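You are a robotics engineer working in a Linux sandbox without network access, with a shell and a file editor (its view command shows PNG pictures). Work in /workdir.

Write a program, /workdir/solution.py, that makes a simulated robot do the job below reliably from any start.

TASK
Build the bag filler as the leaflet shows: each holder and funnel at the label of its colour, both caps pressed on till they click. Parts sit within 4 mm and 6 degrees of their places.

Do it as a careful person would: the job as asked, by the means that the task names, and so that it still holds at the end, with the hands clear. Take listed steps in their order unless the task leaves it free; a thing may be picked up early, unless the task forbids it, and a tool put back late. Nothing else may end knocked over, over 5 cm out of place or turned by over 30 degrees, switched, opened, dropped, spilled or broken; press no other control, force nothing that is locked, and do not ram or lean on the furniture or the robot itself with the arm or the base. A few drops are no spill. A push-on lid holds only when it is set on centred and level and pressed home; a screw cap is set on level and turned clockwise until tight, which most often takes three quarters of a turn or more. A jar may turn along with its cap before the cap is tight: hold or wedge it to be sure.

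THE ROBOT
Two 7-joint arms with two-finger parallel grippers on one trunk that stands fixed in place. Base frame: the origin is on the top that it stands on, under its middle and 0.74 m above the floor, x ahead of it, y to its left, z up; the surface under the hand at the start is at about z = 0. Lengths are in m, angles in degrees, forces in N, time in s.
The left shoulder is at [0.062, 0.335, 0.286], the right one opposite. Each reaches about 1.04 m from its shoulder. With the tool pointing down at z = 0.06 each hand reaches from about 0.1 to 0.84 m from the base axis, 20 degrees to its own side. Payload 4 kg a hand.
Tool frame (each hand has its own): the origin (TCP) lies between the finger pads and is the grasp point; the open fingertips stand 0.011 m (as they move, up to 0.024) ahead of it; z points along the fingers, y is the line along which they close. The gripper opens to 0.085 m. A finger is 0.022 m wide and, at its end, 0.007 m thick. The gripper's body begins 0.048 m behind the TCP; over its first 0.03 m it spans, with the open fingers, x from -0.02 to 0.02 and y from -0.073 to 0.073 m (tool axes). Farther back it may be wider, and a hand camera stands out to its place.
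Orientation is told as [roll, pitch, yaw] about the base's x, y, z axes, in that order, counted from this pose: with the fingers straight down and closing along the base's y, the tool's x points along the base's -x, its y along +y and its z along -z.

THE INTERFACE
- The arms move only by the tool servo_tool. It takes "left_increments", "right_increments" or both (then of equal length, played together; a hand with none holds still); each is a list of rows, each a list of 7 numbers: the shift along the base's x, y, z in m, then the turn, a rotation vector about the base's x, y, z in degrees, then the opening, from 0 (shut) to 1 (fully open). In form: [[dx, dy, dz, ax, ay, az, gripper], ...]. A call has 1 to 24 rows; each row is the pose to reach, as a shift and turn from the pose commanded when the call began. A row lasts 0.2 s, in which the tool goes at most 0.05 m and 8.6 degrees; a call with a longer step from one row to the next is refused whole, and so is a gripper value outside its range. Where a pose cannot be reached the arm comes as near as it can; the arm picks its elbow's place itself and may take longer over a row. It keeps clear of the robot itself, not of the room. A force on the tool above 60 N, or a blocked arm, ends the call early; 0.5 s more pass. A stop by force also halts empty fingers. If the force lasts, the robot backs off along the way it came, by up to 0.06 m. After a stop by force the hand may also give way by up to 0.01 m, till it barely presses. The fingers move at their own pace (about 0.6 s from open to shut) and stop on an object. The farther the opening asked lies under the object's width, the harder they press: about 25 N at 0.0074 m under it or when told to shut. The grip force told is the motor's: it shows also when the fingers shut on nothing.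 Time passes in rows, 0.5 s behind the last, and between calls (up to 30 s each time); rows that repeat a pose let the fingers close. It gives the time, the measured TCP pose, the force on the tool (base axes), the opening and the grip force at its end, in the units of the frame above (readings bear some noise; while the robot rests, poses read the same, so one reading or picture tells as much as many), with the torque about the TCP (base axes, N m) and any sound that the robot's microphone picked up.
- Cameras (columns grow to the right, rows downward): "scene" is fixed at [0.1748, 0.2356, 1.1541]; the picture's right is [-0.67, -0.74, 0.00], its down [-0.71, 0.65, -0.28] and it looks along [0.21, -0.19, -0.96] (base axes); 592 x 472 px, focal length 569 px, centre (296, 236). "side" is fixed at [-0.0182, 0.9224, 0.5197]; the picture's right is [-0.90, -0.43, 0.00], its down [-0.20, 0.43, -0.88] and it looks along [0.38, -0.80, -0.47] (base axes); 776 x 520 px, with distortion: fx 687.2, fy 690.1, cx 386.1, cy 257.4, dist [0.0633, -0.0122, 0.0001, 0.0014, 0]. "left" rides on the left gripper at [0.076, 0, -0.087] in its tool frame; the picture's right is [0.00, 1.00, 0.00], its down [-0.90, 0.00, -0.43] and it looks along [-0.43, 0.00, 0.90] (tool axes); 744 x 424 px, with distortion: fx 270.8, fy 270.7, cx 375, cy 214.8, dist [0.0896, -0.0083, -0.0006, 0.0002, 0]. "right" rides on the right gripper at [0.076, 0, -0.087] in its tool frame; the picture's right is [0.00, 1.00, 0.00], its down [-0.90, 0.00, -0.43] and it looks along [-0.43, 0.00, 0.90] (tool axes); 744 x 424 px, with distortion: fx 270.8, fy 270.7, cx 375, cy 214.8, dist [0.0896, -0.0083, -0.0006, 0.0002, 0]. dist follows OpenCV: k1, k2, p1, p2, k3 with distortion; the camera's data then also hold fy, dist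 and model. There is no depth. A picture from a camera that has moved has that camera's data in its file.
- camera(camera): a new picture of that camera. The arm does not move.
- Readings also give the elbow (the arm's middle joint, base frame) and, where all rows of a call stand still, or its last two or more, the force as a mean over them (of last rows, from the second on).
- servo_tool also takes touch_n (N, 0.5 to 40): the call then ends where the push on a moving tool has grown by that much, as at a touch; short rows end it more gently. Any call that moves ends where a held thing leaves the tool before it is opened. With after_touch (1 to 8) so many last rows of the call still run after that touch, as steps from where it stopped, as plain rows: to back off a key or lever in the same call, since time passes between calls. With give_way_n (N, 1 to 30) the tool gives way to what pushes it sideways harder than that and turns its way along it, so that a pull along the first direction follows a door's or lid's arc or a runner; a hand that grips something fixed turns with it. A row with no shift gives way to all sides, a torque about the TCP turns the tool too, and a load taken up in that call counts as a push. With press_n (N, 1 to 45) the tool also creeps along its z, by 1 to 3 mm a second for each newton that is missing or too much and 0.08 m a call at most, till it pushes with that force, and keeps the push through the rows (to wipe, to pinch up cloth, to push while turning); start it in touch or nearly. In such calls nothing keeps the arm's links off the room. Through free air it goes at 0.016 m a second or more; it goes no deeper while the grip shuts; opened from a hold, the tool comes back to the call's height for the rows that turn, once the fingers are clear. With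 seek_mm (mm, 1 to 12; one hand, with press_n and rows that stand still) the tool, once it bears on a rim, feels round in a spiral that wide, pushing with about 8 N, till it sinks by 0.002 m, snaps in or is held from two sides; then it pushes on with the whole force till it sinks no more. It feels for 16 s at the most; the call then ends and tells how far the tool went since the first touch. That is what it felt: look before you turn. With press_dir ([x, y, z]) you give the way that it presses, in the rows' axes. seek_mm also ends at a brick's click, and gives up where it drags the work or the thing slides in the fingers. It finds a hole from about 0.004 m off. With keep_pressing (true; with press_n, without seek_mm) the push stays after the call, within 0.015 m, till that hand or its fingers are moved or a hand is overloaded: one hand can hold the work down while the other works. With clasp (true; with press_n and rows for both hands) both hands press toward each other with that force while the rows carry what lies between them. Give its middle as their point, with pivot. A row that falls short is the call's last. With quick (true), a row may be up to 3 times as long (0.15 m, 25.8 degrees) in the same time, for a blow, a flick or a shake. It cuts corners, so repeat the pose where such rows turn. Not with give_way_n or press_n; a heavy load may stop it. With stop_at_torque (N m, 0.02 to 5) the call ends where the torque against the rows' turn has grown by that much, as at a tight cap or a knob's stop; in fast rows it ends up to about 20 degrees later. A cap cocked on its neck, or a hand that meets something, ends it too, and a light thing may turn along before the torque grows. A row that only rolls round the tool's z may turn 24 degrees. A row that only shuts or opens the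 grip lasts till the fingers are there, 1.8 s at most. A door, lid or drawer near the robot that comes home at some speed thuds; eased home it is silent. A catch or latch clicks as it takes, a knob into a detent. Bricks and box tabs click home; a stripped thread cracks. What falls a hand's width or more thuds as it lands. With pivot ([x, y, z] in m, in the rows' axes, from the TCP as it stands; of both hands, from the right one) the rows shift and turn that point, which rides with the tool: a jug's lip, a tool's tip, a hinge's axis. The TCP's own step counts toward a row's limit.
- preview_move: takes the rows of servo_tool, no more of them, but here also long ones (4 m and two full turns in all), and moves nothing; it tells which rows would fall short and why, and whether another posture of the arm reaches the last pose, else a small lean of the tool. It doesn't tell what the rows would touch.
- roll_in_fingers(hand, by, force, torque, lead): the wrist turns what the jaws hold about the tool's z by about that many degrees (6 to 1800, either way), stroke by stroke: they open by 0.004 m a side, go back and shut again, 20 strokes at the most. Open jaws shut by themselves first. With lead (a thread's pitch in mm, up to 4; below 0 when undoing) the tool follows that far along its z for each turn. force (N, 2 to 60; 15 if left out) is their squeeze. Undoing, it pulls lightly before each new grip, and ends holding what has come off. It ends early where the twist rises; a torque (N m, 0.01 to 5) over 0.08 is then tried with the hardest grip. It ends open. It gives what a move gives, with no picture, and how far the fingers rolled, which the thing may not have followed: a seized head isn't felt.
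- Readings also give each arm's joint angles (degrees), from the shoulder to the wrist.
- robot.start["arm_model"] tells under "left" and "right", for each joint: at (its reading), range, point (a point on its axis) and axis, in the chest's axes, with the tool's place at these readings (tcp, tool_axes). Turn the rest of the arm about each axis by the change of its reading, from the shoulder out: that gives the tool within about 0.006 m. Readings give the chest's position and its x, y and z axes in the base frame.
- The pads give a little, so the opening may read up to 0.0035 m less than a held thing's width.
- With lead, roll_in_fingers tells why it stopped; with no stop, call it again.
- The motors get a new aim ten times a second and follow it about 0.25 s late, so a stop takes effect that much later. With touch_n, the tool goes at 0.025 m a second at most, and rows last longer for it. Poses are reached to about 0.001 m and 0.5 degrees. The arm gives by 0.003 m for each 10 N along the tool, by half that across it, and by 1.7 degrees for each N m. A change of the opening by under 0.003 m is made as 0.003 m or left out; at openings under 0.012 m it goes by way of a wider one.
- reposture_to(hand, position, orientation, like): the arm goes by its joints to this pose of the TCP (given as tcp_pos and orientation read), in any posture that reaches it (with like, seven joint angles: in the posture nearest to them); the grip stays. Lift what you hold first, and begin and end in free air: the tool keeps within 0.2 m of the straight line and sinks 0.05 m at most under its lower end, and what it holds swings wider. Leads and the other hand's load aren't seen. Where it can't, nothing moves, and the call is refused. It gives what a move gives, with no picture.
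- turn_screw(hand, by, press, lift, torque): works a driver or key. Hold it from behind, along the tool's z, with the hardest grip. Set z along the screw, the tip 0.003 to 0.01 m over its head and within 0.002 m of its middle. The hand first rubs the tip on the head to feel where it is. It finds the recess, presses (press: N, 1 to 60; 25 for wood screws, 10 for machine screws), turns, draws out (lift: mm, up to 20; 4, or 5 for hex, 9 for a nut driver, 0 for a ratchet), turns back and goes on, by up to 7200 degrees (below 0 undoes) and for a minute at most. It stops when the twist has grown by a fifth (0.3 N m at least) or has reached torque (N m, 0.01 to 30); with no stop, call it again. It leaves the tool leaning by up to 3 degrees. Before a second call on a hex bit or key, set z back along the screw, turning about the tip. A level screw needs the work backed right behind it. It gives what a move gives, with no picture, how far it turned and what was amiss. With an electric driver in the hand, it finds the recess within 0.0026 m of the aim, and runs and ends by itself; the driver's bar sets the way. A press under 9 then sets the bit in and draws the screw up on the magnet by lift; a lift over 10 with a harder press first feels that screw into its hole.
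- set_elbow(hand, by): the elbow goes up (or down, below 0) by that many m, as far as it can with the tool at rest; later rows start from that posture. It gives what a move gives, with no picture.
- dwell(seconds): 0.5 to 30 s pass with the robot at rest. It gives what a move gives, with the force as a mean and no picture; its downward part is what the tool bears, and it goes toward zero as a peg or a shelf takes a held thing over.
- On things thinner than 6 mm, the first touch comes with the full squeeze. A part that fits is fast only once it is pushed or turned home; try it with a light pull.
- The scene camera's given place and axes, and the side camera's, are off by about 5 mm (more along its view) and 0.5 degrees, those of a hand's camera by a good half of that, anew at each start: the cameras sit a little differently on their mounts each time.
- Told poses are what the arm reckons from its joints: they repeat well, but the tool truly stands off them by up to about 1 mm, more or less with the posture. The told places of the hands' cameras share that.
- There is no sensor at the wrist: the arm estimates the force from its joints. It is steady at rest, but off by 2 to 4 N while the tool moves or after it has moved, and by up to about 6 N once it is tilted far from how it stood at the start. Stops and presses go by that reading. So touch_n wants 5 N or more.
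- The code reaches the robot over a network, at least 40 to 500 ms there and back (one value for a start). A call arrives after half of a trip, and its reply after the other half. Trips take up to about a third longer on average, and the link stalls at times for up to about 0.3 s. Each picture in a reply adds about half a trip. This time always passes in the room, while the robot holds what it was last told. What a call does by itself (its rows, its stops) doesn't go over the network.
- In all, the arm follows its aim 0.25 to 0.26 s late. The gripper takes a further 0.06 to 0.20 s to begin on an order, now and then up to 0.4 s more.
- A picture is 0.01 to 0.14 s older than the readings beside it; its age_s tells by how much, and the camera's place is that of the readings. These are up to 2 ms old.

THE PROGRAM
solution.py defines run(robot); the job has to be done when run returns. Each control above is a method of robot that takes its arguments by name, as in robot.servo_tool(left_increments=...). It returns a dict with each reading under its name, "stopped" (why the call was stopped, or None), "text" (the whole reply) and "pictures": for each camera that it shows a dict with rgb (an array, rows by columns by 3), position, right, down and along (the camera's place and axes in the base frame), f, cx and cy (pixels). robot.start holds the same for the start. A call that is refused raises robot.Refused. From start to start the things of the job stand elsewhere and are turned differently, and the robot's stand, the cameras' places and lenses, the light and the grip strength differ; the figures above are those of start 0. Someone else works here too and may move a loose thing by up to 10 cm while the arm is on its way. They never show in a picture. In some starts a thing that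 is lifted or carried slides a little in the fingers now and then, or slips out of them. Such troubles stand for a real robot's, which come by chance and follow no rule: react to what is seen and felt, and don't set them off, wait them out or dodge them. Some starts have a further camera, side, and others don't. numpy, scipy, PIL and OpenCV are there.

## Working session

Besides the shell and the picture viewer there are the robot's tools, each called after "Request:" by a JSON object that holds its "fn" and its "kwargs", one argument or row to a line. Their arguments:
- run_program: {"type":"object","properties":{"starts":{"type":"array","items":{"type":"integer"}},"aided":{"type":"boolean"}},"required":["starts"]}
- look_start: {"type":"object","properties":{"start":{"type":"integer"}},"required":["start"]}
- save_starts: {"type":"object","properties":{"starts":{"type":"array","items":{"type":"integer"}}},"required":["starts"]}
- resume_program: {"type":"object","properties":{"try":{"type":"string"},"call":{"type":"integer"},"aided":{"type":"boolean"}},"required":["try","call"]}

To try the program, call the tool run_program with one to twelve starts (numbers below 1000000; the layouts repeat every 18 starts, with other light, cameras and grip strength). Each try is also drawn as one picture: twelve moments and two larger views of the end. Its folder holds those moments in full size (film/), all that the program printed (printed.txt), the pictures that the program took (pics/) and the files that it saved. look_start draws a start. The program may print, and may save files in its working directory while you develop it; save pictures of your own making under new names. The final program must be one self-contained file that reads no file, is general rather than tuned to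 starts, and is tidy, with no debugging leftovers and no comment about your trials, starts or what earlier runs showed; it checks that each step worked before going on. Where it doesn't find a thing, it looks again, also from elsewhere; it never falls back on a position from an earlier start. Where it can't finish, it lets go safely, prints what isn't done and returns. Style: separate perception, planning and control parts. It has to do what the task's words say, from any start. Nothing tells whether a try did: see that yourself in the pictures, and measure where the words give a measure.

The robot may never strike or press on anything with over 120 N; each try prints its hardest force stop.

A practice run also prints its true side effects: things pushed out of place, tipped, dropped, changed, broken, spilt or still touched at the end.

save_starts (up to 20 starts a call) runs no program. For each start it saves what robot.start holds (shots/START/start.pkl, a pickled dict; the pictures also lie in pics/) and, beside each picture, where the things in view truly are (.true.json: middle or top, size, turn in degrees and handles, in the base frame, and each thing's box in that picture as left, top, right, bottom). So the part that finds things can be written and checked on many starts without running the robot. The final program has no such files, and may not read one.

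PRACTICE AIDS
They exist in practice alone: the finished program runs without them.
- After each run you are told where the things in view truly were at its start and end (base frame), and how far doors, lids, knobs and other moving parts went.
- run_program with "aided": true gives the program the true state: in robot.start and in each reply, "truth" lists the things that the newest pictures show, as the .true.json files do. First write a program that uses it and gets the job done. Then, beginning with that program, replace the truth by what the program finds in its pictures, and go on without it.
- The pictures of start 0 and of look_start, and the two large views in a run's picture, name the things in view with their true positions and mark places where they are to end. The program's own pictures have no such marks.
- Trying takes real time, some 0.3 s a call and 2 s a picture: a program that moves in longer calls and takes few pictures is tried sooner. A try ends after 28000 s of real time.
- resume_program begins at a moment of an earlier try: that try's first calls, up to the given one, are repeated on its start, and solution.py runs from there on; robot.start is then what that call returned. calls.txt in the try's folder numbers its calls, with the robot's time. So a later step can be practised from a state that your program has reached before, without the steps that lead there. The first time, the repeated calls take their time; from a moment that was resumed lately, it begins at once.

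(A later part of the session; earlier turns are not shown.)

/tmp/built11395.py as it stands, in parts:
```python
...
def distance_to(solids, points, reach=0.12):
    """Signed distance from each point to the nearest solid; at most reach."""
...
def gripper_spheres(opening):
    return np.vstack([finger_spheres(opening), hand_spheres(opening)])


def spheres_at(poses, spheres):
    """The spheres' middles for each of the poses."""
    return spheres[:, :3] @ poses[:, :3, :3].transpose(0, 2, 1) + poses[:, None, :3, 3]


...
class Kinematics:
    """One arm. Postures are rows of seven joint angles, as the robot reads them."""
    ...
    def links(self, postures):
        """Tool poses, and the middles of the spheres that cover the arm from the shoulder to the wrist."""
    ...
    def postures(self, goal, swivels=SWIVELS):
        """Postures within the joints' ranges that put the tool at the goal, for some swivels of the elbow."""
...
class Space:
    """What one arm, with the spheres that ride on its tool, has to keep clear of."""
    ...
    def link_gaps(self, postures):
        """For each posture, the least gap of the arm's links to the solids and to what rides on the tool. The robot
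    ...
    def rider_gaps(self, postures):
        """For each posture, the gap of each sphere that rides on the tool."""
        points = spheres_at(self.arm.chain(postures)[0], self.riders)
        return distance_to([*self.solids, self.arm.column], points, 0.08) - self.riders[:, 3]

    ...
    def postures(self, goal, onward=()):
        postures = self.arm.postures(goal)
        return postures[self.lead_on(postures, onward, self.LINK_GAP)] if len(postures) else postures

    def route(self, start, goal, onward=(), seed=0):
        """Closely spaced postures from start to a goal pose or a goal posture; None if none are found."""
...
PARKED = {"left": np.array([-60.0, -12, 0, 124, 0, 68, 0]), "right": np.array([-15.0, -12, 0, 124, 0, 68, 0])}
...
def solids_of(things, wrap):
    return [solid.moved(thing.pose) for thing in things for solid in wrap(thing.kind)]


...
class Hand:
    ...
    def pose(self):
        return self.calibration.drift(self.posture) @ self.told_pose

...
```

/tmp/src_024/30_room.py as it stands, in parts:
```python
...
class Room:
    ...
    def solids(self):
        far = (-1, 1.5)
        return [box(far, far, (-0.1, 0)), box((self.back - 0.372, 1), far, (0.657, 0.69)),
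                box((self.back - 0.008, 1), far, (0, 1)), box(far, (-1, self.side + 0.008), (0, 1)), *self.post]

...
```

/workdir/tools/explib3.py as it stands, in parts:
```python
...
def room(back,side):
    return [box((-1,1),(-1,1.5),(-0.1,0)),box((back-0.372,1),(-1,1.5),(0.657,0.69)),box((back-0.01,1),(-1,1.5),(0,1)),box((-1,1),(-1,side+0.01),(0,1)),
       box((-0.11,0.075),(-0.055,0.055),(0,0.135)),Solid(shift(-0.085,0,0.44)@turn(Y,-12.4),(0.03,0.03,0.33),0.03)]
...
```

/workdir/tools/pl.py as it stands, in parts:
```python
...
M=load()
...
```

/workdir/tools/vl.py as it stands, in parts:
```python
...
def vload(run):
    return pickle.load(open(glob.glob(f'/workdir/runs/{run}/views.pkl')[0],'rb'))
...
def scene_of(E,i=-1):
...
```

```bash
cd /workdir; cat src/50_plan.py; cat tools/vl.py tools/pl.py
```

```text
# ======================================================================================================
# Planning: grasps and transfers
# ======================================================================================================

PARKED = {"left": np.array([-60.0, -12, 0, 124, 0, 68, 0]), "right": np.array([-15.0, -12, 0, 124, 0, 68, 0])}
SIDE_PADDING, LEAST_GAP, TRAVEL_GAP = 0.0018, 0.0012, 0.018
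FINGER_ROOMS = (0.01, 0.006, 0.0035)
MOST_TILT, TILT_UNIT = 68, 20


@dataclass(eq=False)
class Grip:
    """The tool's pose in the frame of the thing that it holds, the thing's width there, and how poor a hold it is."""
    tool: np.ndarray
    width: float
    cost: float = 0.0


def grips_about(point, width, bites, cost=0.0, turned=np.eye(4)):
    """Grips from all round the y axis through a point, the fingertips so far past it (mm; the best first)."""
    return [Grip(shift(*np.divide(point, 1000)) @ turned @ turn(Y, pitch) @ TOOL_DOWN
                 @ shift(z=bite / 1000 - fingertip_lead(width / 1000)), width / 1000, cost + 0.4 * rank)
            for rank, bite in enumerate(bites) for pitch in range(-165, 181, 15)]


GRIPS = {
    HOLDER: grips_about((0, 0, 26), 36, (-4, -10, -15)) + grips_about((0, 0, 26), 52, (-4, -8), 0.2, turn(Z, 90)),
    UPRIGHT: grips_about((0, 0, 105), 12, (8,), 0, turn(Z, 90)) + grips_about((0, 0, 70), 12, (8,), 1, turn(Z, 90))
    + [grip for z in (100, 72, 45) for grip in grips_about((0, 0, z), 58, (8, 3.5, 0.5, -2), 1.6 - z / 100)],
    DECK: [grip for x in (0, 20, -20, 40, -40) for grip in grips_about((x, 0, 5), 58, (9, 3.5, 1, -1), abs(x) / 30)],
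    CAP: grips_about((0, 0, 9), 22.6, (6.5, 4.5, 2.5)) + grips_about((0, 0, 11), 22.6, (2, 0), 1.5)
    + grips_about((0, 0, 9.5), 19, (7, 3), 1.5, turn(X, 90)),
    FUNNEL: grips_about((0, 0, 75), 58, (11, 6)) + grips_about((0, 0, 72), 58, (2, -1), 1)
    + grips_about((0, 0, 18), 28, (9,), 1),
    STOPPER: grips_about((0, 0, 68.5), 17.8, (8.5, 4)) + grips_about((0, 0, 64), 17.8, (2, 0, -2), 0.8)
    + grips_about((0, 0, 17), 31, (6,), 1.5),
}
PRESS_RUN = 0.008
FINGERTIPS_OVER_CAP = Grip(shift(z=CAP.shape.high[2] + PRESS_RUN + fingertip_lead(0)) @ TOOL_DOWN, 0.0)
POKES = np.array([turn(Z, yaw) @ turn(Y, tilt) @ turn(Z, roll) @ TOOL_DOWN @ shift(z=0.002 - fingertip_lead(0))
                  for tilt in (0, 20, 40, 55) for roll in ((0, 90, 180, 270) if tilt else (0,))
                  for yaw in range(0, 360, 30)])
SLOT_TILTS = {HOLDER: 50, UPRIGHT: 62, DECK: 35, CAP: 68, FUNNEL: 62, STOPPER: 62}


@cache
def close_solids(kind):
    """Solids that wrap a thing closely, in its own frame."""
    if kind is LEAFLET:
        return [box((-0.222, 0.222), (-0.168, 0.168), (-0.1, 0.009))]
    solids = []
    for body in kind.shape.bodies:
        for low, high in itertools.pairwise(body.rings):
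            layers = np.linspace(low, high, int(abs(high[1] - low[1]) / 0.0045) + 2) if high[0] > low[0] else []
            for a, b in itertools.pairwise(layers):
                half_x, half_y, corner = np.maximum(a, b)[1:] + SIDE_PADDING
                middle = shift(*body.middle[:2], (a[0] + b[0]) / 2)
                solids.append(Solid(middle, (half_x, half_y, (b[0] - a[0]) / 2), corner))
    return solids


@cache
def rough_solids(kind):
    """One solid round the whole thing."""
    if kind is LEAFLET:
        return close_solids(kind)
    half = (kind.shape.high - kind.shape.low) / 2
    return [Solid(shift(*kind.shape.middle), tuple(half), 0 if kind.period else half[0])]


def solids_of(things, wrap):
    return [solid.moved(thing.pose) for thing in things for solid in wrap(thing.kind)]


def load_spheres(load):
    """Spheres on the skin of a held thing, in the tool frame."""
    points = load.thing.shape.points
    points = points[np.unique(np.round(points / 0.014), axis=0, return_index=True)[1]]
    return np.insert(carry(inverse(load.grip.tool), points), 3, 0.003, axis=1)


@cache
def working_spheres(opening):
    """The gripper for work at close quarters: exact at the fingertips, with some allowance farther back."""
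    return np.vstack([finger_corners(opening), finger_spheres(opening), hand_spheres(opening) + [0, 0, 0, 0.002]])


def tilts_of(tools):
    return np.degrees(np.arccos(np.clip(-tools[..., 2, 2], -1, 1)))


@dataclass(eq=False)
class Stance:
    """How a hand takes or sets a thing. Empty, it comes from or goes to its hover; loaded, it rises or sinks."""
    hand: str
    grip: Grip
    thing: Thing
    spin: np.ndarray
    cost: float
    opening: float = 0.0
    back: np.ndarray = None
    rise: float = 0.0

    @property
    def tool(self):
        return self.thing.pose @ self.spin @ self.grip.tool

    @property
    def hover(self):
        return shift(*self.back) @ self.tool

    @property
    def above(self):
        return shift(z=self.rise) @ self.tool


@dataclass
class Transfer:
    """One thing, taken and set down in one grip: into a slot or, without one, at a free spot."""
    thing: Thing
    taking: Stance
    setting: Stance
    slot: Slot = None


@dataclass
class Shove:
    """A push with the shut fingertips that slides a thing out of a tight place: the tool's poses, one after another."""
    hand: str
    thing: Thing
    hover: np.ndarray
    start: np.ndarray
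    end: np.ndarray


class Planner:
    """Plans for one arm at a time, the other being parked."""

    def __init__(self, scene, without=(), chance=None):
        self.room, self.chance = scene.room, chance
        self.arms = {hand: Kinematics(hand) for hand in HANDS}
        self.things = things = [thing for thing in scene.things if thing not in without]
        self.loose = solids_of([thing for thing in scene.loose if thing not in without], close_solids)
        self.close = self.room.solids + [arm.column for arm in self.arms.values()] + solids_of(things, close_solids)
        rough = self.room.solids + solids_of(things, rough_solids)
        self.spaces = {hand: Space(self.arms[hand], rough + self.arms[idle].solids(PARKED[idle]), gripper_spheres(0))
                       for hand, idle in itertools.permutations(HANDS)}

    def _drafts(self, hand, thing, grip, most_tilt):
        """The stances in which the closed gripper is clear and the wrist within reach; the cheapest first."""
        turns = spins(thing.kind)
        tools = thing.pose @ turns @ grip.tool
        to_wrist = tools[:, :3, 3] - WRIST_TO_TCP * tools[:, :3, 2] - self.arms[hand].shoulder
        spans, tilts = np.linalg.norm(to_wrist, axis=1), tilts_of(tools)
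        chosen = np.flatnonzero((tilts < most_tilt) & (spans > 0.235) & (spans < 0.73))
        if not len(chosen):
            return []
        turns, tools, to_wrist, spans, tilts = (each[chosen] for each in (turns, tools, to_wrist, spans, tilts))
        spheres = working_spheres(grip.width)
        gaps = distance_to(self.close, spheres_at(tools, spheres), 0.06) - spheres[:, 3]
        sight = np.linspace((0.015, 0, 0), CAMERA_MOUNT[:3, 3] - 0.08 * Z, 8)
        costs = (tilts / TILT_UNIT + 2 * ramp(spans, 0.66, 0.73) + 0.5 * ramp(spans, 0.28, 0.235)
                 + 0.3 * (1 - (unit(to_wrist * [1, 1, 0]) * tools[:, :3, 0]).sum(1))
                 + ramp(gaps[:, spheres[:, 2] < fingertip_lead(grip.width) - 0.015].min(1), 0.025, 0)
                 + (distance_to(self.close, spheres_at(tools, sight), 0.01).min(1) < 0))
        if self.chance:
            costs += self.chance.uniform(0, 1.5, len(costs))
        return [Stance(hand, grip, thing, turns[index], costs[index])
                for index in np.argsort(costs) if gaps[index].min() > LEAST_GAP]

    @staticmethod
    def _way_out(poses, spheres, close, rough, load=np.zeros((0, 4))):
        """The index of the first of the poses, from the fifth on, that is in free air or, by a wall, as free as any,
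        and how tight it is there, from 0 to 1. The index is None if the way is barred."""
        gaps = np.minimum(sphere_gaps(rough, poses, np.vstack([spheres, load]))[4:], TRAVEL_GAP + 0.003)
        end = 4 + np.argmax(gaps > gaps.max() - 0.001)
        passable = gaps.max() > -0.012 and sphere_gaps(close, poses[:end + 1], spheres).min() > LEAST_GAP
        return end if passable else None, ramp(gaps.max(), TRAVEL_GAP, 0.005)

    def _completed(self, stance):
        """The stance with its opening and its ways in and out; None if there are none or the arm can't go them."""
        tool, grip, thing, distances = stance.tool, stance.grip, stance.thing, np.arange(0, 0.2, 0.01)
        space = self.spaces[stance.hand]
        close, rough = self.close + solids_of([thing], close_solids), space.solids + solids_of([thing], rough_solids)
        ways = (-tool[:3, 2], Z, unit(Z + unit((space.arm.shoulder - thing.middle) * [1, 1, 0])))
        for rank, (way, room) in enumerate(itertools.product(ways, FINGER_ROOMS)):
            opening = min(grip.width + 2 * room, FULL_OPENING)
            spheres = working_spheres(opening)
            tightest = sphere_gaps(self.close, [tool], spheres[spheres[:, 3] > 0.004])[0]
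            if tightest < room / 3 and room > FINGER_ROOMS[-1]:
                continue
            retreat = [shift(*distance * way) @ tool for distance in distances]
            back, cramped = self._way_out(retreat, spheres, close, rough)
            if back and cramped < 1:
                break
        else:
            return None
        rise, tight = self._way_out([shift(z=distance) @ tool for distance in distances], working_spheres(grip.width),
                                    self.close, space.solids, load_spheres(stance))
        if not rise:
            return None
        stance = replace(stance, cost=stance.cost + 0.25 * rank + 3 * (cramped + tight), opening=opening,
                         back=max(distances[back], 0.07) * way, rise=distances[rise])
        return stance if len(space.postures(stance.hover, [tool, stance.above, tool])) else None

    def _best(self, drafts, most_cost=np.inf):
        best = None
        for draft in drafts:
            if draft.cost >= (best.cost if best else most_cost):
                break
            best = min(filter(None, (best, self._completed(draft))), key=attrgetter("cost"), default=None)
        return best

    def stance(self, hand, grip, thing, most_tilt=MOST_TILT):
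        """The best stance in which the hand takes or sets the thing, at its pose, in that grip; None if it can't."""
        return self._best(self._drafts(hand, thing, grip, most_tilt))

    def _can_rise(self, thing):
        """Whether the thing can be lifted straight up, or lowered so, without catching on another."""
        path = carry(thing.pose, thing.shape.points[::4]) + np.arange(0, 0.16, 0.003)[:, None, None] * Z
        for other in self.things:
            if distance_to(solids_of([other], rough_solids), path[1::3], 0.01).min() < 0.01:
                depths = other.shape.depth(carry(inverse(other.pose), path)).max(1)
                if depths.max() > max(depths[0] + 0.001, -0.0015):
                    return False
        return True

    def transfer(self, thing, goal, most_tilt=MOST_TILT, hands=HANDS):
        """The cheapest pair of stances that takes the thing to the goal in one grip; None if there is none."""
        def bound(grip):
            least_tilts = (tilts_of(end.pose @ spins(end.kind) @ grip.tool).min() for end in (thing, goal))
            return grip.cost + sum(least_tilts) / TILT_UNIT

        occupied = distance_to(self.loose, carry(goal.pose, goal.shape.points)).min() < 0
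        if occupied or not self._can_rise(goal) or not self._can_rise(thing):
            return None
        best, least = None, np.inf
        for grip, hand in itertools.product(sorted(GRIPS[thing.kind], key=bound), hands):
            settings = bound(grip) < least - 0.3 and self._drafts(hand, goal, grip, most_tilt)
            takings = settings and self._drafts(hand, thing, grip, MOST_TILT)
            taking = takings and self._best(takings, least - grip.cost - settings[0].cost)
            setting = taking and self._best(settings, least - grip.cost - taking.cost)
            if setting:
                best, least = Transfer(thing, taking, setting), grip.cost + taking.cost + setting.cost
        return best

    def _openness(self, spots, hand):
        """How well the hand could work at each of the spots."""
        return (np.minimum(distance_to(self.close, spots + 0.05 * Z), 0.04) + distance_to(self.close, spots + 0.12 * Z)
                - 0.3 * np.abs(np.linalg.norm((spots - self.arms[hand].shoulder)[:, :2], axis=1) - 0.38))

    def free_spots(self, thing, hand, shunned, count=3):
        """Places on the table or a board where the thing has room, well within the hand's reach; the best first."""
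        spots = np.vstack([ground_grid(TABLE_XS[::4], TABLE_YS[::4], z).reshape(-1, 3) for z in (0, BOARD_TOP)])
        reaches = np.linalg.norm((spots - self.arms[hand].shoulder)[:, :2], axis=1)
        spots = spots[self.room.has_table_at(spots) & (spots[:, 0] > 0.12) & (np.abs(reaches - 0.43) < 0.2)]
        spots = spots[np.linalg.norm(spots - shunned, axis=1) > 0.2] if shunned is not None else spots
        radius = np.ptp(thing.shape.corners, axis=0).max() / 2 + 0.012
        patch = square_of_shifts(X, Y, radius, radius / 3)
        patches = spots[:, None] + patch[np.linalg.norm(patch, axis=1) < 1.1 * radius]
        spots = spots[(distance_to(self.close, patches + 0.003 * Z).min(1) > 0.002)
                      & (distance_to(self.close, patches - 0.003 * Z).max(1) < 0)]
        merits = self._openness(spots, hand) - 0.05 * np.linalg.norm(spots - thing.middle, axis=1)
        if self.chance:
            merits += self.chance.uniform(0, 0.05, len(merits))
        chosen = []
        for spot in spots[np.argsort(-merits)]:
            if len(chosen) < count and all(np.linalg.norm(spot - other) > 0.08 for other in chosen):
                chosen.append(spot)
        return chosen

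    def rests(self, thing, hand, shunned=None):
        """The thing at free spots, with several headings: standing at first, then lying."""
        spots = self.free_spots(thing, hand, shunned)
        for tip, spot in itertools.product(thing.kind.tips[:2], spots):
            for yaw in range(0, (thing.kind.period or 1) if tip[2, 2] > 0.9 else 360, 45):
                yield thing.at(shift(*spot) @ turn(Z, yaw) @ thing.shape.resting(tip))

    def asides(self, thing, shunned=None):
        """Transfers of the thing to free spots."""
        for hand in sorted(HANDS, key=lambda hand: np.linalg.norm(self.arms[hand].shoulder - thing.middle)):
            if self._can_rise(thing) and any(self.stance(hand, grip, thing) for grip in GRIPS[thing.kind]):
                rests = self.rests(thing, hand, shunned)
                yield from filter(None, (self.transfer(thing, rest, hands=[hand]) for rest in rests))

    def towards(self, thing, goal, stops):
        """The first transfer of a way that takes the thing into its slot, at the goal, with so many stops between."""
        if not stops:
            return self.transfer(thing, goal, SLOT_TILTS[thing.kind])
        firsts = itertools.islice(self.asides(thing), 30 if stops == 1 else 3)
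        return next((first for first in firsts if self.towards(first.setting.thing, goal, stops - 1)), None)

    def _slides(self, thing, hand):
        """Level shifts of the thing that nothing bars; first those that take it to the most open places."""
        skin = carry(thing.pose, thing.shape.points[::9]) + 0.002 * Z
        least = min(distance_to(self.close, skin).min(), 0) - 0.002
        slides = []
        for way in map(level_direction, range(0, 360, 15)):
            steps = np.arange(0.01, 0.125, 0.01)[:, None] * way
            free = distance_to(self.close, skin + steps[:, None]).min(1) > least
            free &= self.room.has_table_at(thing.middle + 2 * steps)
            slides += list(steps[np.logical_and.accumulate(free)][1::3])
        ends = np.reshape(slides, (-1, 3)) + thing.middle * [1, 1, 0]
        merits = self._openness(ends, hand) + 2 * distance_to(self.close, ends + 0.02 * Z, 0.02)
        if self.chance:
            merits += self.chance.uniform(0, 0.03, len(merits))
        return [slides[index] for index in np.argsort(-merits)]

    def shoves(self, thing):
        """Pushes that slide the thing to where it has more room."""
        spheres, own = working_spheres(0), solids_of([thing], close_solids)
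        core = carry(thing.pose, thing.shape.core)
        aims = [thing.middle, *core[np.argsort(-np.linalg.norm(core - thing.middle, axis=1))[[0, 4, 8]]]]
        hands = sorted(HANDS, key=lambda hand: np.linalg.norm(self.arms[hand].shoulder - thing.middle))
        for slide, aim in itertools.product(self._slides(thing, hands[0]), aims):
            tools = shift(*aim[:2], max(aim[2], thing.middle[2])) @ POKES
            tools = tools[sphere_gaps(self.close, tools, spheres) > LEAST_GAP]
            for tool in tools:
                backs = [shift(*-distance * unit(slide)) @ tool for distance in np.arange(0.01, 0.11, 0.003)]
                start = backs[np.argmax(sphere_gaps(own, backs, spheres) > 0.002)]
                hover, end = start @ shift(z=-0.09), shift(*slide + 0.005 * unit(slide)) @ start
                if sphere_gaps(self.close, pose_line(start, end, 0.005, 2), spheres).min() > LEAST_GAP \
                        and sphere_gaps(self.close + own, pose_line(hover, start, 0.005, 2), spheres).min() > LEAST_GAP:
                    yield from (Shove(hand, thing, hover, start, end) for hand in hands
                                if len(self.spaces[hand].postures(hover, [start, end, start])))


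def next_move(scene, chance=None):
    """A transfer of a part into an open slot, else on its way there; else a move that gives a part more room."""
    pairs = sorted(scene.next_parts(), key=lambda pair: (
        pair[0].pose[2, 2] < 0.99, np.linalg.norm(pair[0].middle - scene.part_in(pair[1]).middle)))
    if chance:
        chance.shuffle(pairs)
    for stops, (thing, slot) in itertools.product(range(3), pairs):
        transfer = Planner(scene, [thing], chance).towards(thing, scene.goal(slot), stops)
        if transfer:
            return transfer if stops else replace(transfer, slot=slot)
    for thing, slot in pairs:
        neighbours = sorted((other for other in scene.loose if 0 < np.linalg.norm(other.middle - thing.middle) < 0.2),
                            key=lambda other: np.linalg.norm(other.middle - thing.middle))
        clearings = (move for other in neighbours
                     for move in Planner(scene, [other], chance).asides(other, thing.middle))
        shoves, cleared = Planner(scene, [thing], chance).shoves(thing), Planner(scene, [thing, *neighbours], chance)
        crowded = neighbours and any(cleared.towards(thing, scene.goal(slot), stops) for stops in range(2))
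        for move in itertools.chain(*(clearings, shoves)[::1 if crowded else -1]):
            return move
    return None


def other_hand(hand):
    return HANDS[hand == "left"]


def viewpoints(target, distances, bearing):
    """Tool poses from which the hand's camera sees the target, from about that bearing; the best first."""
    sight = carry(CAMERA_MOUNT @ turn(X, 10), Z) - CAMERA_MOUNT[:3, 3]
    choices = sorted(itertools.product(distances, (0, 20, -20, 40, -40), (10, 0, 25, -15)),
                     key=lambda choice: 300 * choice[0] + abs(choice[1]) + abs(choice[2] - 10))
    return [shift(*target) @ turn(Z, bearing + 180 + aside) @ turn(Y, -lean) @ TOOL_DOWN
            @ shift(*-(CAMERA_MOUNT[:3, 3] + distance * sight)) for distance, aside, lean in choices]
from pl import *
KK={k.name:k for k in vars(M).values() if isinstance(k,M.Kind)}
def vload(run):
    return pickle.load(open(glob.glob(f'/workdir/runs/{run}/views.pkl')[0],'rb'))
def mk(e):
    c=M.Calibration(e['hand']);c.errors=e['errors'] if 'errors' in e else np.r_[M.step_between(np.eye(4),e['mount']),np.zeros(7)]
    v=M.View({**e['pic'],'rgb':cv2.imdecode(e['pic']['rgb'],1)},c,e['q'][e['hand']],e['w']);v.e=e
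    v.things=[M.Thing(KK[n],p.copy(),c) for n,p,c in e['things']];v.held=e['load'] and M.Thing(KK[e['load'][0]],e['load'][1].copy(),e['load'][2]);return v
def show(ims,cols,w=None,name='a'):
    import os
    if os.path.exists(f'/workdir/view/{name}.png'): os.remove(f'/workdir/view/{name}.png')
    cv2.imwrite(f'/workdir/view/{name}.png',mont([i for i in ims if i is not None],cols,w))
def scene_of(E,i=-1):
    V=[mk(e) for e in E[:20]];room=M.read_room(V);T=mk(E[i]).things
    s=M.Scene.__new__(M.Scene);s.room=room;s.base=T[0];s.steps=M.leaflet_steps(M.label_colours(s.base,V)[1]);s.slots=[x for st in s.steps for x in st]
    s.fixtures=T[1:4];s.loose=[];s.seated={};s.alarms=M.Counter()
    for t in T[4:]:
        sl=[x for x in s.slots if s.is_in(t,x) and x not in s.seated]
        if sl: s.seated[sl[0]]=t
        else: s.loose.append(t)
    return s
"""perception test helpers"""
import sys;sys.path.insert(0,'/workdir/tools')
from lib import *
import cv2,time,glob
from mont import mont
M=load()
KN={'filler base':'BASE','funnel deck':'DECK','locking cap':'CAP','upright':'UPRIGHT','stopper':'STOPPER','funnel board':'FUNNEL_BOARD','filler frame board':'FRAME_BOARD','filler leaflet':'LEAFLET'}
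def kind_of(t): return getattr(M,KN.get(t['name']) or t['name'].split()[-1].upper())
def views_of(path):
    L=pickle.load(open(path,'rb'));mounts={h:np.eye(4) for h in M.HANDS};V=[]
    for e in L:
        if e['hand'] not in mounts: continue
        v=M.View(e['pic'],mounts[e['hand']],e['w'][e['hand']]);v.tag=e['tag'];v.hand=e['hand'];v.truth=e['truth'];V.append(v)
    return V,mounts
def all_truth(V):
    a={}
    for v in V:
        for t in v.truth or []: a[t['name'],tuple(t['centre'])]=t
    return list(a.values())
def tthing(t):
    k=kind_of(t);c=t['name'].split()[0]
    return M.Thing(k,M.shift(*t['centre'][:2],t['foot_top_z'][0])@M.turn(M.Z,t['yaw'])@k.shape.resting(k.tips[0]),c if c in M.COLOURS else '')
def draw(v,things,scale=4,pad=12,others=(),gamma=0.7,full=False):
    S=[M.Sighting(v,t,[o for o in list(things)+list(others) if o is not t]) for t in things];S=[s for s in S if len(s)]
    if not S and not full: return None
    if full: lo=np.zeros(2,int);hi=np.array([744,424])
    else: px=np.vstack([s.in_picture()[0] for s in S]);lo=np.maximum(px.min(0)-pad,0).astype(int);hi=(px.max(0)+pad).astype(int)
    im=v.rgb[lo[1]:hi[1],lo[0]:hi[0],::-1]
    if scale>20: scale=min(8,scale/max(im.shape[:2]))
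    im=cv2.resize(im,None,fx=scale,fy=scale,interpolation=cv2.INTER_CUBIC);im=(255*(im/255)**gamma).astype('uint8')
    for s in S:
        for p,a,r in zip(s.in_picture()[0],s.agreement(),s.rim):
            q=(p-lo+0.5)*scale-0.5;cv2.circle(im,(int(round(q[0])),int(round(q[1]))),1 if r and scale>1.5 else 0,(255,0,255) if a<0.4 else (255,255,0),-1)
    return im
```

```bash
cd /workdir; export OMP_NUM_THREADS=1; cat > tools/t_b.py <<'E'
from vl import *
E=vload('032_start52')
i=[k for k,e in enumerate(E) if e['n']==70][0]
s=scene_of(E,i+1)
print(E[i+1]['n'])
arm=M.Kinematics('right');idle=M.Kinematics('left')
print(s.room.__dict__.keys())
for so in s.room.solids: print(so.pose[:3,3].round(3),np.round(so.half,3) if hasattr(so,'half') else so)
sp=M.Space(arm,[*s.room.solids,*idle.solids(M.PARKED['left']),*M.solids_of(s.things,M.rough_solids)],M.gripper_spheres(0.085))
q=np.array([0.2, 46.3, -83.0, 124.1, 53.7, 62.6, -24.8])
tools,mid=arm.links(q)
print(tools[0].round(3))
for k,so in enumerate(sp.solids):
    g=M.distance_to([so],mid)[0]-arm.LINK_RADII
    if g.min()<0.04: print(k,g.round(3))
g=(np.linalg.norm(M.spheres_at(tools,sp.riders)[:,None]-mid[:,:4,None],axis=3)-sp.riders[:,3]).min(2)[0]-arm.LINK_RADII[:4];print(g)
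P=arm.postures(tools[0]);print(P.round(1),sp.link_gaps(P).round(3))
E
cd tools; python3 t_b.py; cat ../src/30_room.py; grep -n "^7[0-9] \|^8[0-2] " ../runs/032_start52/calls.txt | cut -c1-330
```

```text
98
dict_keys(['back', 'side'])
[ 0.25  0.25 -0.05] [1.25 1.25 0.05]
[0.671 0.25  0.674] [0.329 1.25  0.016]
[0.853 0.25  0.5  ] [0.147 1.25  0.5  ]
[ 0.25  -0.794  0.5  ] [1.25  0.206 0.5  ]
[-0.018  0.     0.068] [0.092 0.055 0.068]
[-0.085  0.     0.44 ] [0.03 0.03 0.33]
[[ 0.044  0.999 -0.003  0.248]
 [ 0.999 -0.044 -0.001 -0.082]
 [-0.002 -0.003 -1.     0.132]
 [ 0.     0.     0.     1.   ]]
1 [0.044 0.068 0.068 0.068 0.041 0.01  0.064 0.074 0.075 0.075 0.075]
[0.1877539  0.17723032 0.16087349 0.1829405 ]
[[   1.5   63.2  -98.3  124.1   63.    81.5  -38. ]
 [   0.    48.8  -85.4  124.1   55.4   65.2  -27. ]
 [   2.1   38.1  -73.8  124.1   46.6   54.3  -16.1]
 [   9.5   27.9  -57.5  124.3   33.6   45.2   -1.3]
 [  52.6   16.5    0.   125.7   -0.2   38.    35.1]
 [  98.6   24.3   60.6  127.1  -30.7   44.9   70.1]
 [ 107.4   34.4   78.7  127.3  -43.1   54.1   85.4]
 [ -77.5  -35.8 -103.4  124.2  -43.7   55.5   87.2]
 [ 109.8   45.4   91.   127.4  -51.5   65.5   96.8]
 [ -74.6  -46.3  -91.3  124.2  -52.    66.5   97.5]
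 [ 108.4   60.2  103.8  127.4  -58.2   82.3  108. ]
 [ -75.4  -60.5  -78.3  124.2  -59.1   82.7  108.1]] [ 0.044  0.022 -0.007  0.014  0.044  0.044  0.044  0.044 -0.004 -0.007
 -0.03  -0.03 ]


@dataclass
class Room:
    """The table between its back wall and its side wall, the shelf over it and the robot's own post."""
    back: float
    side: float

    @cached_property
    def post(self):
        return [box((-0.11, 0.075), (-0.055, 0.055), (0, 0.135)),
                Solid(shift(-0.085, 0, 0.44) @ turn(Y, -12.4), (0.03, 0.03, 0.33), 0.03)]

    @property
    def solids(self):
        far = (-1, 1.5)
        return [box(far, far, (-0.1, 0)), box((self.back - 0.372, 1), far, (0.657, 0.69)),
                box((self.back - 0.008, 1), far, (0, 1)), box(far, (-1, self.side + 0.008), (0, 1)), *self.post]

    @staticmethod
    def unseen(height):
        """The space in which things of that height may stand."""
        return [box((0.05, 0.75), (-0.7, 0.95), (0, BOARD_TOP + height))]

    @property
    def unseen_leaflet(self):
        """The space in which the leaflet may lean."""
        return [Solid(shift(self.back - 0.11, 0.12, 0.133) @ turn(Y, 36) @ shift(0.05), (0.055, 0.38, 0.165))]

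    def has_table_at(self, points):
        """Which points lie on or over free table."""
        x, y, z = np.moveaxis(points, -1, 0)
        free = (x > 0) & (x < self.back - 0.008) & (y > self.side + 0.008) & (y < self.side + 1.49) & (z >= 0)
        return free & (np.hypot(x - 0.06, np.abs(y) - 0.33) > 0.05) & ((x > 0.08) | (np.abs(y) > 0.06))


def read_room(views):
    """The room as the views show it; a wall that doesn't show is taken to be as near as it can be."""
    return Room(find_wall(views, X, (0.56, 0.9)) or 0.62, -(find_wall(views, -Y, (0.42, 0.95)) or 0.49))
70:70 165.3 s camera
71:71 197.3 s servo_tool
72:72 198.9 s reposture_to
73:73 200.1 s servo_tool
74:74 202.5 s reposture_to
75:75 203.7 s reposture_to
76:76 204.7 s reposture_to
77:77 205.7 s reposture_to
78:78 206.6 s reposture_to
79:79 207.9 s reposture_to
80:80 208.8 s reposture_to
81:81 209.8 s reposture_to
82:82 210.8 s reposture_to
```

```bash
cd /workdir; sed -n 715,775p runs/032_start56/log.txt | cut -c1-200; echo; sed -n 118,130p runs/032_start56/log.txt | cut -c1-200;  sed -n 155,170p runs/032_start56/log.txt | cut -c1-200; echo;  sed -n 152,172p runs/032_start54/log.txt | cut -c1-200
```

```text
   571 servo r 2  t1198 [309.7, 107.4, 223.6] F [-0.2, 0.2, 1.1] w 58.5  
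   572 LOOK r view 113 _lined_up
      inhand funnel 0.77 moved [0.4, 0.3, -0.3] 0.0 err[-0.2, 0.6, -0.7] tilt 0.3/0
      followed base 0.78 moved [0.4, 0.1, 0.1] 0.1 err[0.3, 0.5, 1.0] tilt 0.3/0 dyaw 0.0
   573 servo r 2  t1201 [309.5, 107.5, 223.8] F [-0.6, 0.4, 0.9] w 58.5  
   574 servo r 24 {'touch_n': 6.0} t1207 [309.4, 107.7, 177.9] F [-0.9, -0.3, 0.9] w 58.5  
   575 servo r 8 {'touch_n': 6.0} t1208 [309.3, 108.1, 173.9] F [-1.3, -0.6, 0.9] w 58.5 TOUCH 
   576 servo r 2  t1210 [309.3, 108.1, 173.9] F [-1.0, -0.4, 0.4] w 78.9  
   577 servo r 6 {'touch_n': 12.0} t1212 [309.7, 107.5, 194.4] F [0.1, -0.4, -2.9] w 78.9  
   578 servo r 4  t1213 [310.3, 107.9, 244.1] F [0.5, -0.7, -1.0] w 78.4  
   579 LOOK r view 114 confirm
      followed funnel 0.8 moved [-0.3, 0.2, -0.3] 0.2 err[-0.5, 0.3, -0.5] tilt 0.3/0
   580 servo r 24  t1220 [466.2, -115.1, 125.3] F [0.3, 0.3, -1.5] w 78.4  
   581 servo r 6  t1222 [539.0, -189.4, 84.9] F [-0.9, -0.8, -1.0] w 78.4  
   582 LOOK r view 115 views_from
   583 servo r 16  t1226 [522.6, -203.9, 112.2] F [0.4, -1.6, -2.0] w 78.4  
   584 LOOK r view 116 views_from
   585 servo r 17  t1231 [513.1, -237.2, 80.8] F [-0.4, 0.7, -1.1] w 78.4  
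   586 LOOK r view 117 views_from
   587 servo r 11  t1236 [385.8, -211.5, 83.3] F [0.4, -0.7, 0.3] w 78.4  
   588 repos r 0  t1238 [385.2, -212.1, 82.7] F [-1.9, -2.9, -1.2] w 78.9  
   589 servo r 4  t1239 [390.7, -210.3, 98.2] F [-1.5, -0.8, -1.2] w 78.4  
   590 repos r 0  t1242 [391.5, -210.5, 97.7] F [-0.3, 0.5, -1.1] w 78.9  
   591 servo r 3  t1243 [418.7, -211.4, 126.8] F [0.0, -1.3, -2.1] w 78.9  
   592 repos r 0  t1245 [419.2, -210.9, 126.4] F [-0.8, 0.1, -1.4] w 78.9  
   593 servo r 5  t1246 [448.9, -238.9, 102.4] F [-1.7, 0.9, 0.1] w 78.4  
   594 repos r 0  t1248 [449.5, -238.8, 101.9] F [-0.6, -0.6, -2.0] w 78.4  
   595 servo r 5  t1250 [504.9, -243.6, 82.1] F [0.1, 0.4, -1.6] w 78.4  
   596 repos r 0  t1251 [504.9, -242.7, 81.8] F [-0.8, -0.3, -1.0] w 78.4  
   597 servo r 4  t1252 [547.1, -220.7, 85.8] F [-1.0, -1.6, -2.1] w 78.4  
   598 LOOK r view 118 views_from
IDENT stopper True 4 views [ 0.529 -0.208  0.013] sup 0.75 err[0.3, 1.3, 0.5] tilt 97.0/97 cpu 2
REVISE 4 views cpu 0 gone [] new [] missing []
SETBACK the right arm found no way back
SETBACK the right arm found no way back
SETBACK the right arm found no way back
SETBACK the right arm found no way back
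   599 servo r 2  t1284 [541.9, -216.5, 98.3] F [0.3, -1.6, -1.3] w 78.9  
   600 repos r 0  t1285 [541.7, -216.2, 97.7] F [-0.1, 0.9, -1.2] w 78.4  
   601 servo r 2  t1286 [547.4, -220.3, 126.3] F [-0.4, -0.6, -2.0] w 78.4  
   602 servo r 2  t1289 [545.7, -214.4, 129.8] F [-0.2, -1.2, -1.1] w 78.9  
   603 repos r 0  t1291 [580.4, -212.8, 180.6] F [-0.2, -2.2, -3.3] w 78.4  
   604 repos r 0  t1294 [594.6, -160.5, 294.7] F [2.2, -1.9, -3.6] w 78.4  
   605 repos r 0  t1296 [519.6, -91.5, 447.7] F [1.7, -2.8, -4.6] w 78.4  
   606 servo r 6  t1298 [541.4, -146.6, 366.6] F [1.5, -0.6, -1.8] w 78.4  
   607 repos r 0  t1300 [540.9, -146.2, 367.1] F [2.0, -0.1, -2.4] w 78.4  
   608 servo r 13  t1303 [500.3, -384.6, 230.6] F [-0.6, 0.2, -1.5] w 78.4  
   609 repos r 0  t1304 [501.4, -384.1, 231.2] F [-0.7, -0.2, -3.1] w 78.4  
   610 servo r 13  t1308 [379.7, -419.7, 210.0] F [0.2, -0.4, -2.0] w 78.4  
   611 LOOK r view 119 views_from
   612 servo r 3  t1309 [337.4, -373.7, 224.9] F [0.3, -0.4, -1.2] w 78.4  
   613 repos r 0  t1312 [338.1, -373.5, 225.5] F [-1.0, 0.3, -1.5] w 78.4  
   614 servo r 3  t1313 [358.3, -329.2, 229.3] F [-1.2, -0.6, -0.4] w 78.4  
   615 repos r 0  t1315 [359.2, -329.9, 230.0] F [0.3, -1.3, 0.0] w 78.4  
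   616 servo r 5  t1317 [379.9, -219.5, 209.4] F [-0.6, -2.1, -1.6] w 78.4  
   617 LOOK r view 120 views_from
   618 servo r 7  t1319 [380.5, -19.7, 210.4] F [-0.5, -0.3, -1.9] w 78.4  
   619 LOOK r view 121 views_from
   620 servo r 6  t1322 [239.8, -60.4, 209.9] F [0.6, 1.4, 0.2] w 78.4  
   621 LOOK r view 122 views_from
   622 servo r 7  t1324 [239.2, -240.1, 210.2] F [-1.2, 0.4, -2.2] w 78.4  

   112 servo l 3  t268 [309.4, 96.3, 106.6] F [-0.1, -0.3, -0.3] w 36.0  
   113 repos l 0  t269 [308.6, 108.8, 110.9] F [-0.6, -0.5, -0.2] w 36.0  
      lowered mean z 111 -> 111 1 1
   114 servo l 2  t270 [308.7, 107.7, 111.7] F [0.3, -0.5, 0.3] w 36.0  
   115 repos l 0  t271 [309.0, 109.1, 110.7] F [-0.4, -0.7, 1.0] w 36.0  
      lowered mean z 111 -> 111 1 1
   116 servo l 2  t273 [309.1, 107.6, 111.0] F [1.1, 0.8, 2.0] w 36.0  
   117 repos l 0  t274 [309.3, 109.0, 110.8] F [0.7, 0.4, 0.9] w 36.0  
      lowered mean z 111 -> 111 1 1
   118 servo l 2  t275 [308.3, 108.4, 111.8] F [0.3, 0.6, 0.6] w 36.0  
   119 repos l 0  t276 [309.2, 109.0, 110.6] F [-0.5, 0.2, 0.9] w 36.0  
SETBACK the left arm found no way
   120 servo l 8 {'touch_n': 12.0} t278 [308.4, 109.2, 141.1] F [-0.6, 2.2, -0.7] w 36.0  
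      lowered mean z 157 -> 125 28 41
   139 servo l 7  t313 [174.2, -109.9, 163.6] F [0.3, -0.5, 0.3] w 36.0  
   140 repos l 0  t314 [175.3, -108.8, 162.2] F [-1.9, -0.2, 0.0] w 36.0  
   141 servo l 22  t319 [308.0, 107.8, 111.5] F [1.9, -0.1, 0.8] w 36.0  
   142 repos l 0  t320 [309.3, 108.5, 111.4] F [0.3, -0.4, 1.0] w 36.0  
      lowered mean z 111 -> 111 1 1
   143 servo l 2  t321 [309.2, 108.5, 111.3] F [0.3, -0.4, 1.1] w 36.0  
   144 repos l 0  t322 [309.2, 108.5, 111.4] F [0.4, -0.4, 1.0] w 36.0  
      lowered mean z 111 -> 111 1 1
   145 servo l 2  t323 [309.2, 108.5, 111.4] F [0.3, -0.4, 1.1] w 36.0  
   146 repos l 0  t324 [309.2, 108.5, 111.3] F [0.3, -0.4, 1.1] w 36.0  
      lowered mean z 111 -> 111 1 1
   147 servo l 2  t325 [309.2, 108.5, 111.4] F [0.3, -0.4, 1.2] w 36.0  
   148 repos l 0  t326 [309.2, 108.5, 111.4] F [0.4, -0.5, 1.1] w 36.0  
SETBACK the left arm found no way
   149 servo l 8 {'touch_n': 12.0} t328 [308.9, 108.6, 141.5] F [0.1, -0.6, 0.0] w 36.0  

   138 servo r 2  t344 [313.3, 22.0, 70.6] F [1.0, 0.4, -1.4] w 55.7  
   139 servo r 6 {'touch_n': 12.0} t346 [313.6, 21.8, 90.8] F [-1.1, 1.2, 1.7] w 55.7  
   140 servo r 4  t347 [313.0, 21.9, 140.7] F [0.3, 0.3, 0.6] w 55.7  
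   141 LOOK r view 38 confirm
      followed holder 0.77 moved [0.2, 0.5, 0.0] 0.5 err[0.8, -1.4, -0.0] tilt 0.5/0 dyaw -0.5
PLAN call 141 green holder [ 0.177 -0.281  0.031] -> green holder right grip 0 tilts 21/30 cpu 1 MB 362 real 375
   142 servo r 7  t351 [254.9, -129.0, 123.8] F [-1.0, 0.1, 1.2] w 55.7  
   143 servo r 3  t352 [233.1, -178.5, 122.1] F [0.6, -0.6, -0.1] w 55.7  
   144 repos r 0  t354 [197.6, -253.2, 121.6] F [1.6, 0.0, 0.9] w 55.7  
   145 repos r 0  t355 [197.7, -254.0, 121.7] F [1.6, 0.2, 1.2] w 55.7  
   146 repos r 0  t356 [197.7, -254.0, 121.7] F [1.4, 0.1, 1.3] w 55.7  
   147 repos r 0  t357 [197.7, -254.0, 121.7] F [1.4, 0.2, 1.3] w 55.7  
SETBACK the right arm found no way
PLAN call 147 green holder [ 0.177 -0.281  0.031] -> green holder right grip 0 tilts 21/30 cpu 0 MB 362 real 378
   148 repos r 0  t358 [197.7, -254.0, 121.7] F [1.6, 0.2, 1.2] w 55.7  
   149 repos r 0  t359 [197.7, -254.0, 121.7] F [1.5, 0.2, 1.3] w 55.7  
   150 repos r 0  t360 [197.7, -254.0, 121.7] F [1.5, 0.2, 1.3] w 55.7  
   151 repos r 0  t361 [197.7, -254.0, 121.7] F [1.4, 0.2, 1.2] w 55.7  
SETBACK the right arm found no way
PLAN call 151 red holder [ 0.177 -0.361  0.031] -> red holder right grip 0 tilts 33/45 cpu 0 MB 362 real 381
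   152 servo r 13  t366 [231.1, -288.5, 123.4] F [0.7, -0.6, -0.3] w 55.7  
```

```bash
cd /workdir; export OMP_NUM_THREADS=1; cat > tools/t_b.py <<'E'
from vl import *
E=vload('032_start56')
i=118
s=scene_of(E,i)
print(E[i]['n'],E[i]['q'])
arm=M.Kinematics('right');idle=M.Kinematics('left')
sp=M.Space(arm,[*s.room.solids,*idle.solids(E[i]['q']['left']),*M.solids_of(s.things,M.rough_solids)],M.gripper_spheres(0.0784))
q=E[i]['q']['right']
tools,mid=arm.links(q)
print(tools[0].round(3),s.room)
for k,so in enumerate(sp.solids):
    g=M.distance_to([so],mid)[0]-arm.LINK_RADII
    r=(M.distance_to([so],M.spheres_at(tools,sp.riders))[0]-sp.riders[:,3]).min()
    if g.min()<0.04 or r<0.04: print(k,g.round(3),r.round(3))
for seed in range(6):
    t=time.time();r=sp.route(q,M.PARKED['right'],seed=seed);print(seed,None if r is None else len(r),round(time.time()-t,1))
E
cd tools; python3 t_b.py; SRC=/tmp/src_024 python3 t_b.py; cat lib.py | head -30
```

```text
598 {'left': array([-81.2, -12.4, -16.6, 123.7,  -3.7,  68.1,   6.4]), 'right': array([-11.8,  47.3, -47.9,  99.4,  55. ,  53.9,  83.4])}
[[-0.804  0.578  0.139  0.547]
 [ 0.57   0.816 -0.099 -0.222]
 [-0.171 -0.001 -0.985  0.086]
 [ 0.     0.     0.     1.   ]] Room(back=np.float64(0.6695000000000001), side=np.float64(-0.6495000000000001))
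1 [0.044 0.068 0.068 0.068 0.043 0.019 0.07  0.074 0.075 0.075 0.075] 0.072
40 [0.044 0.068 0.068 0.068 0.065 0.065 0.07  0.074 0.075 0.075 0.075] 0.028
0 None 5.0
1 None 3.2
2 70 2.2
3 74 1.3
4 52 2.0
5 66 1.2
598 {'left': array([-81.2, -12.4, -16.6, 123.7,  -3.7,  68.1,   6.4]), 'right': array([-11.8,  47.3, -47.9,  99.4,  55. ,  53.9,  83.4])}
[[-0.804  0.578  0.139  0.547]
 [ 0.57   0.816 -0.099 -0.222]
 [-0.171 -0.001 -0.985  0.086]
 [ 0.     0.     0.     1.   ]] Room(back=np.float64(0.6695000000000001), side=np.float64(-0.6495000000000001))
1 [0.068 0.068 0.068 0.043 0.019 0.07  0.074 0.075 0.075 0.075] 0.072
39 [0.068 0.068 0.068 0.065 0.065 0.07  0.074 0.075 0.075 0.075] 0.028
0 87 1.5
1 74 1.0
2 75 1.9
3 71 1.3
4 72 1.9
5 66 1.1
import glob,sys,pickle,numpy as np
def load(*extra):
    src=''.join(open(f).read() for f in sorted(glob.glob(__import__('os').environ.get('SRC','/workdir/src')+'/*.py'))+list(extra))
    import os;fn=f'/tmp/built{os.getpid()}.py';open(fn,'w').write(src)
    import importlib.util
    sp=importlib.util.spec_from_file_location('built',fn);m=importlib.util.module_from_spec(sp);sys.modules['built']=m;sp.loader.exec_module(m);return m
```

```bash
cd /workdir; export OMP_NUM_THREADS=1; cat >> tools/t_b.py <<'E'
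print(sp.link_gaps(M.PARKED['right']),sp.rider_gaps(M.PARKED['right']).min())
ok=[sp.route(q,M.PARKED['right'],seed=seed) is not None for seed in range(6,46)];print(sum(ok),len(ok))
E
cd tools; nproc; (python3 t_b.py | tail -2) & (SRC=/tmp/src_024 python3 t_b.py | tail -2 | sed 's/^/A /'); wait
```

```text
1
A [0.04037478] 0.032
A 39 40
[0.04037478] 0.032
39 40
```

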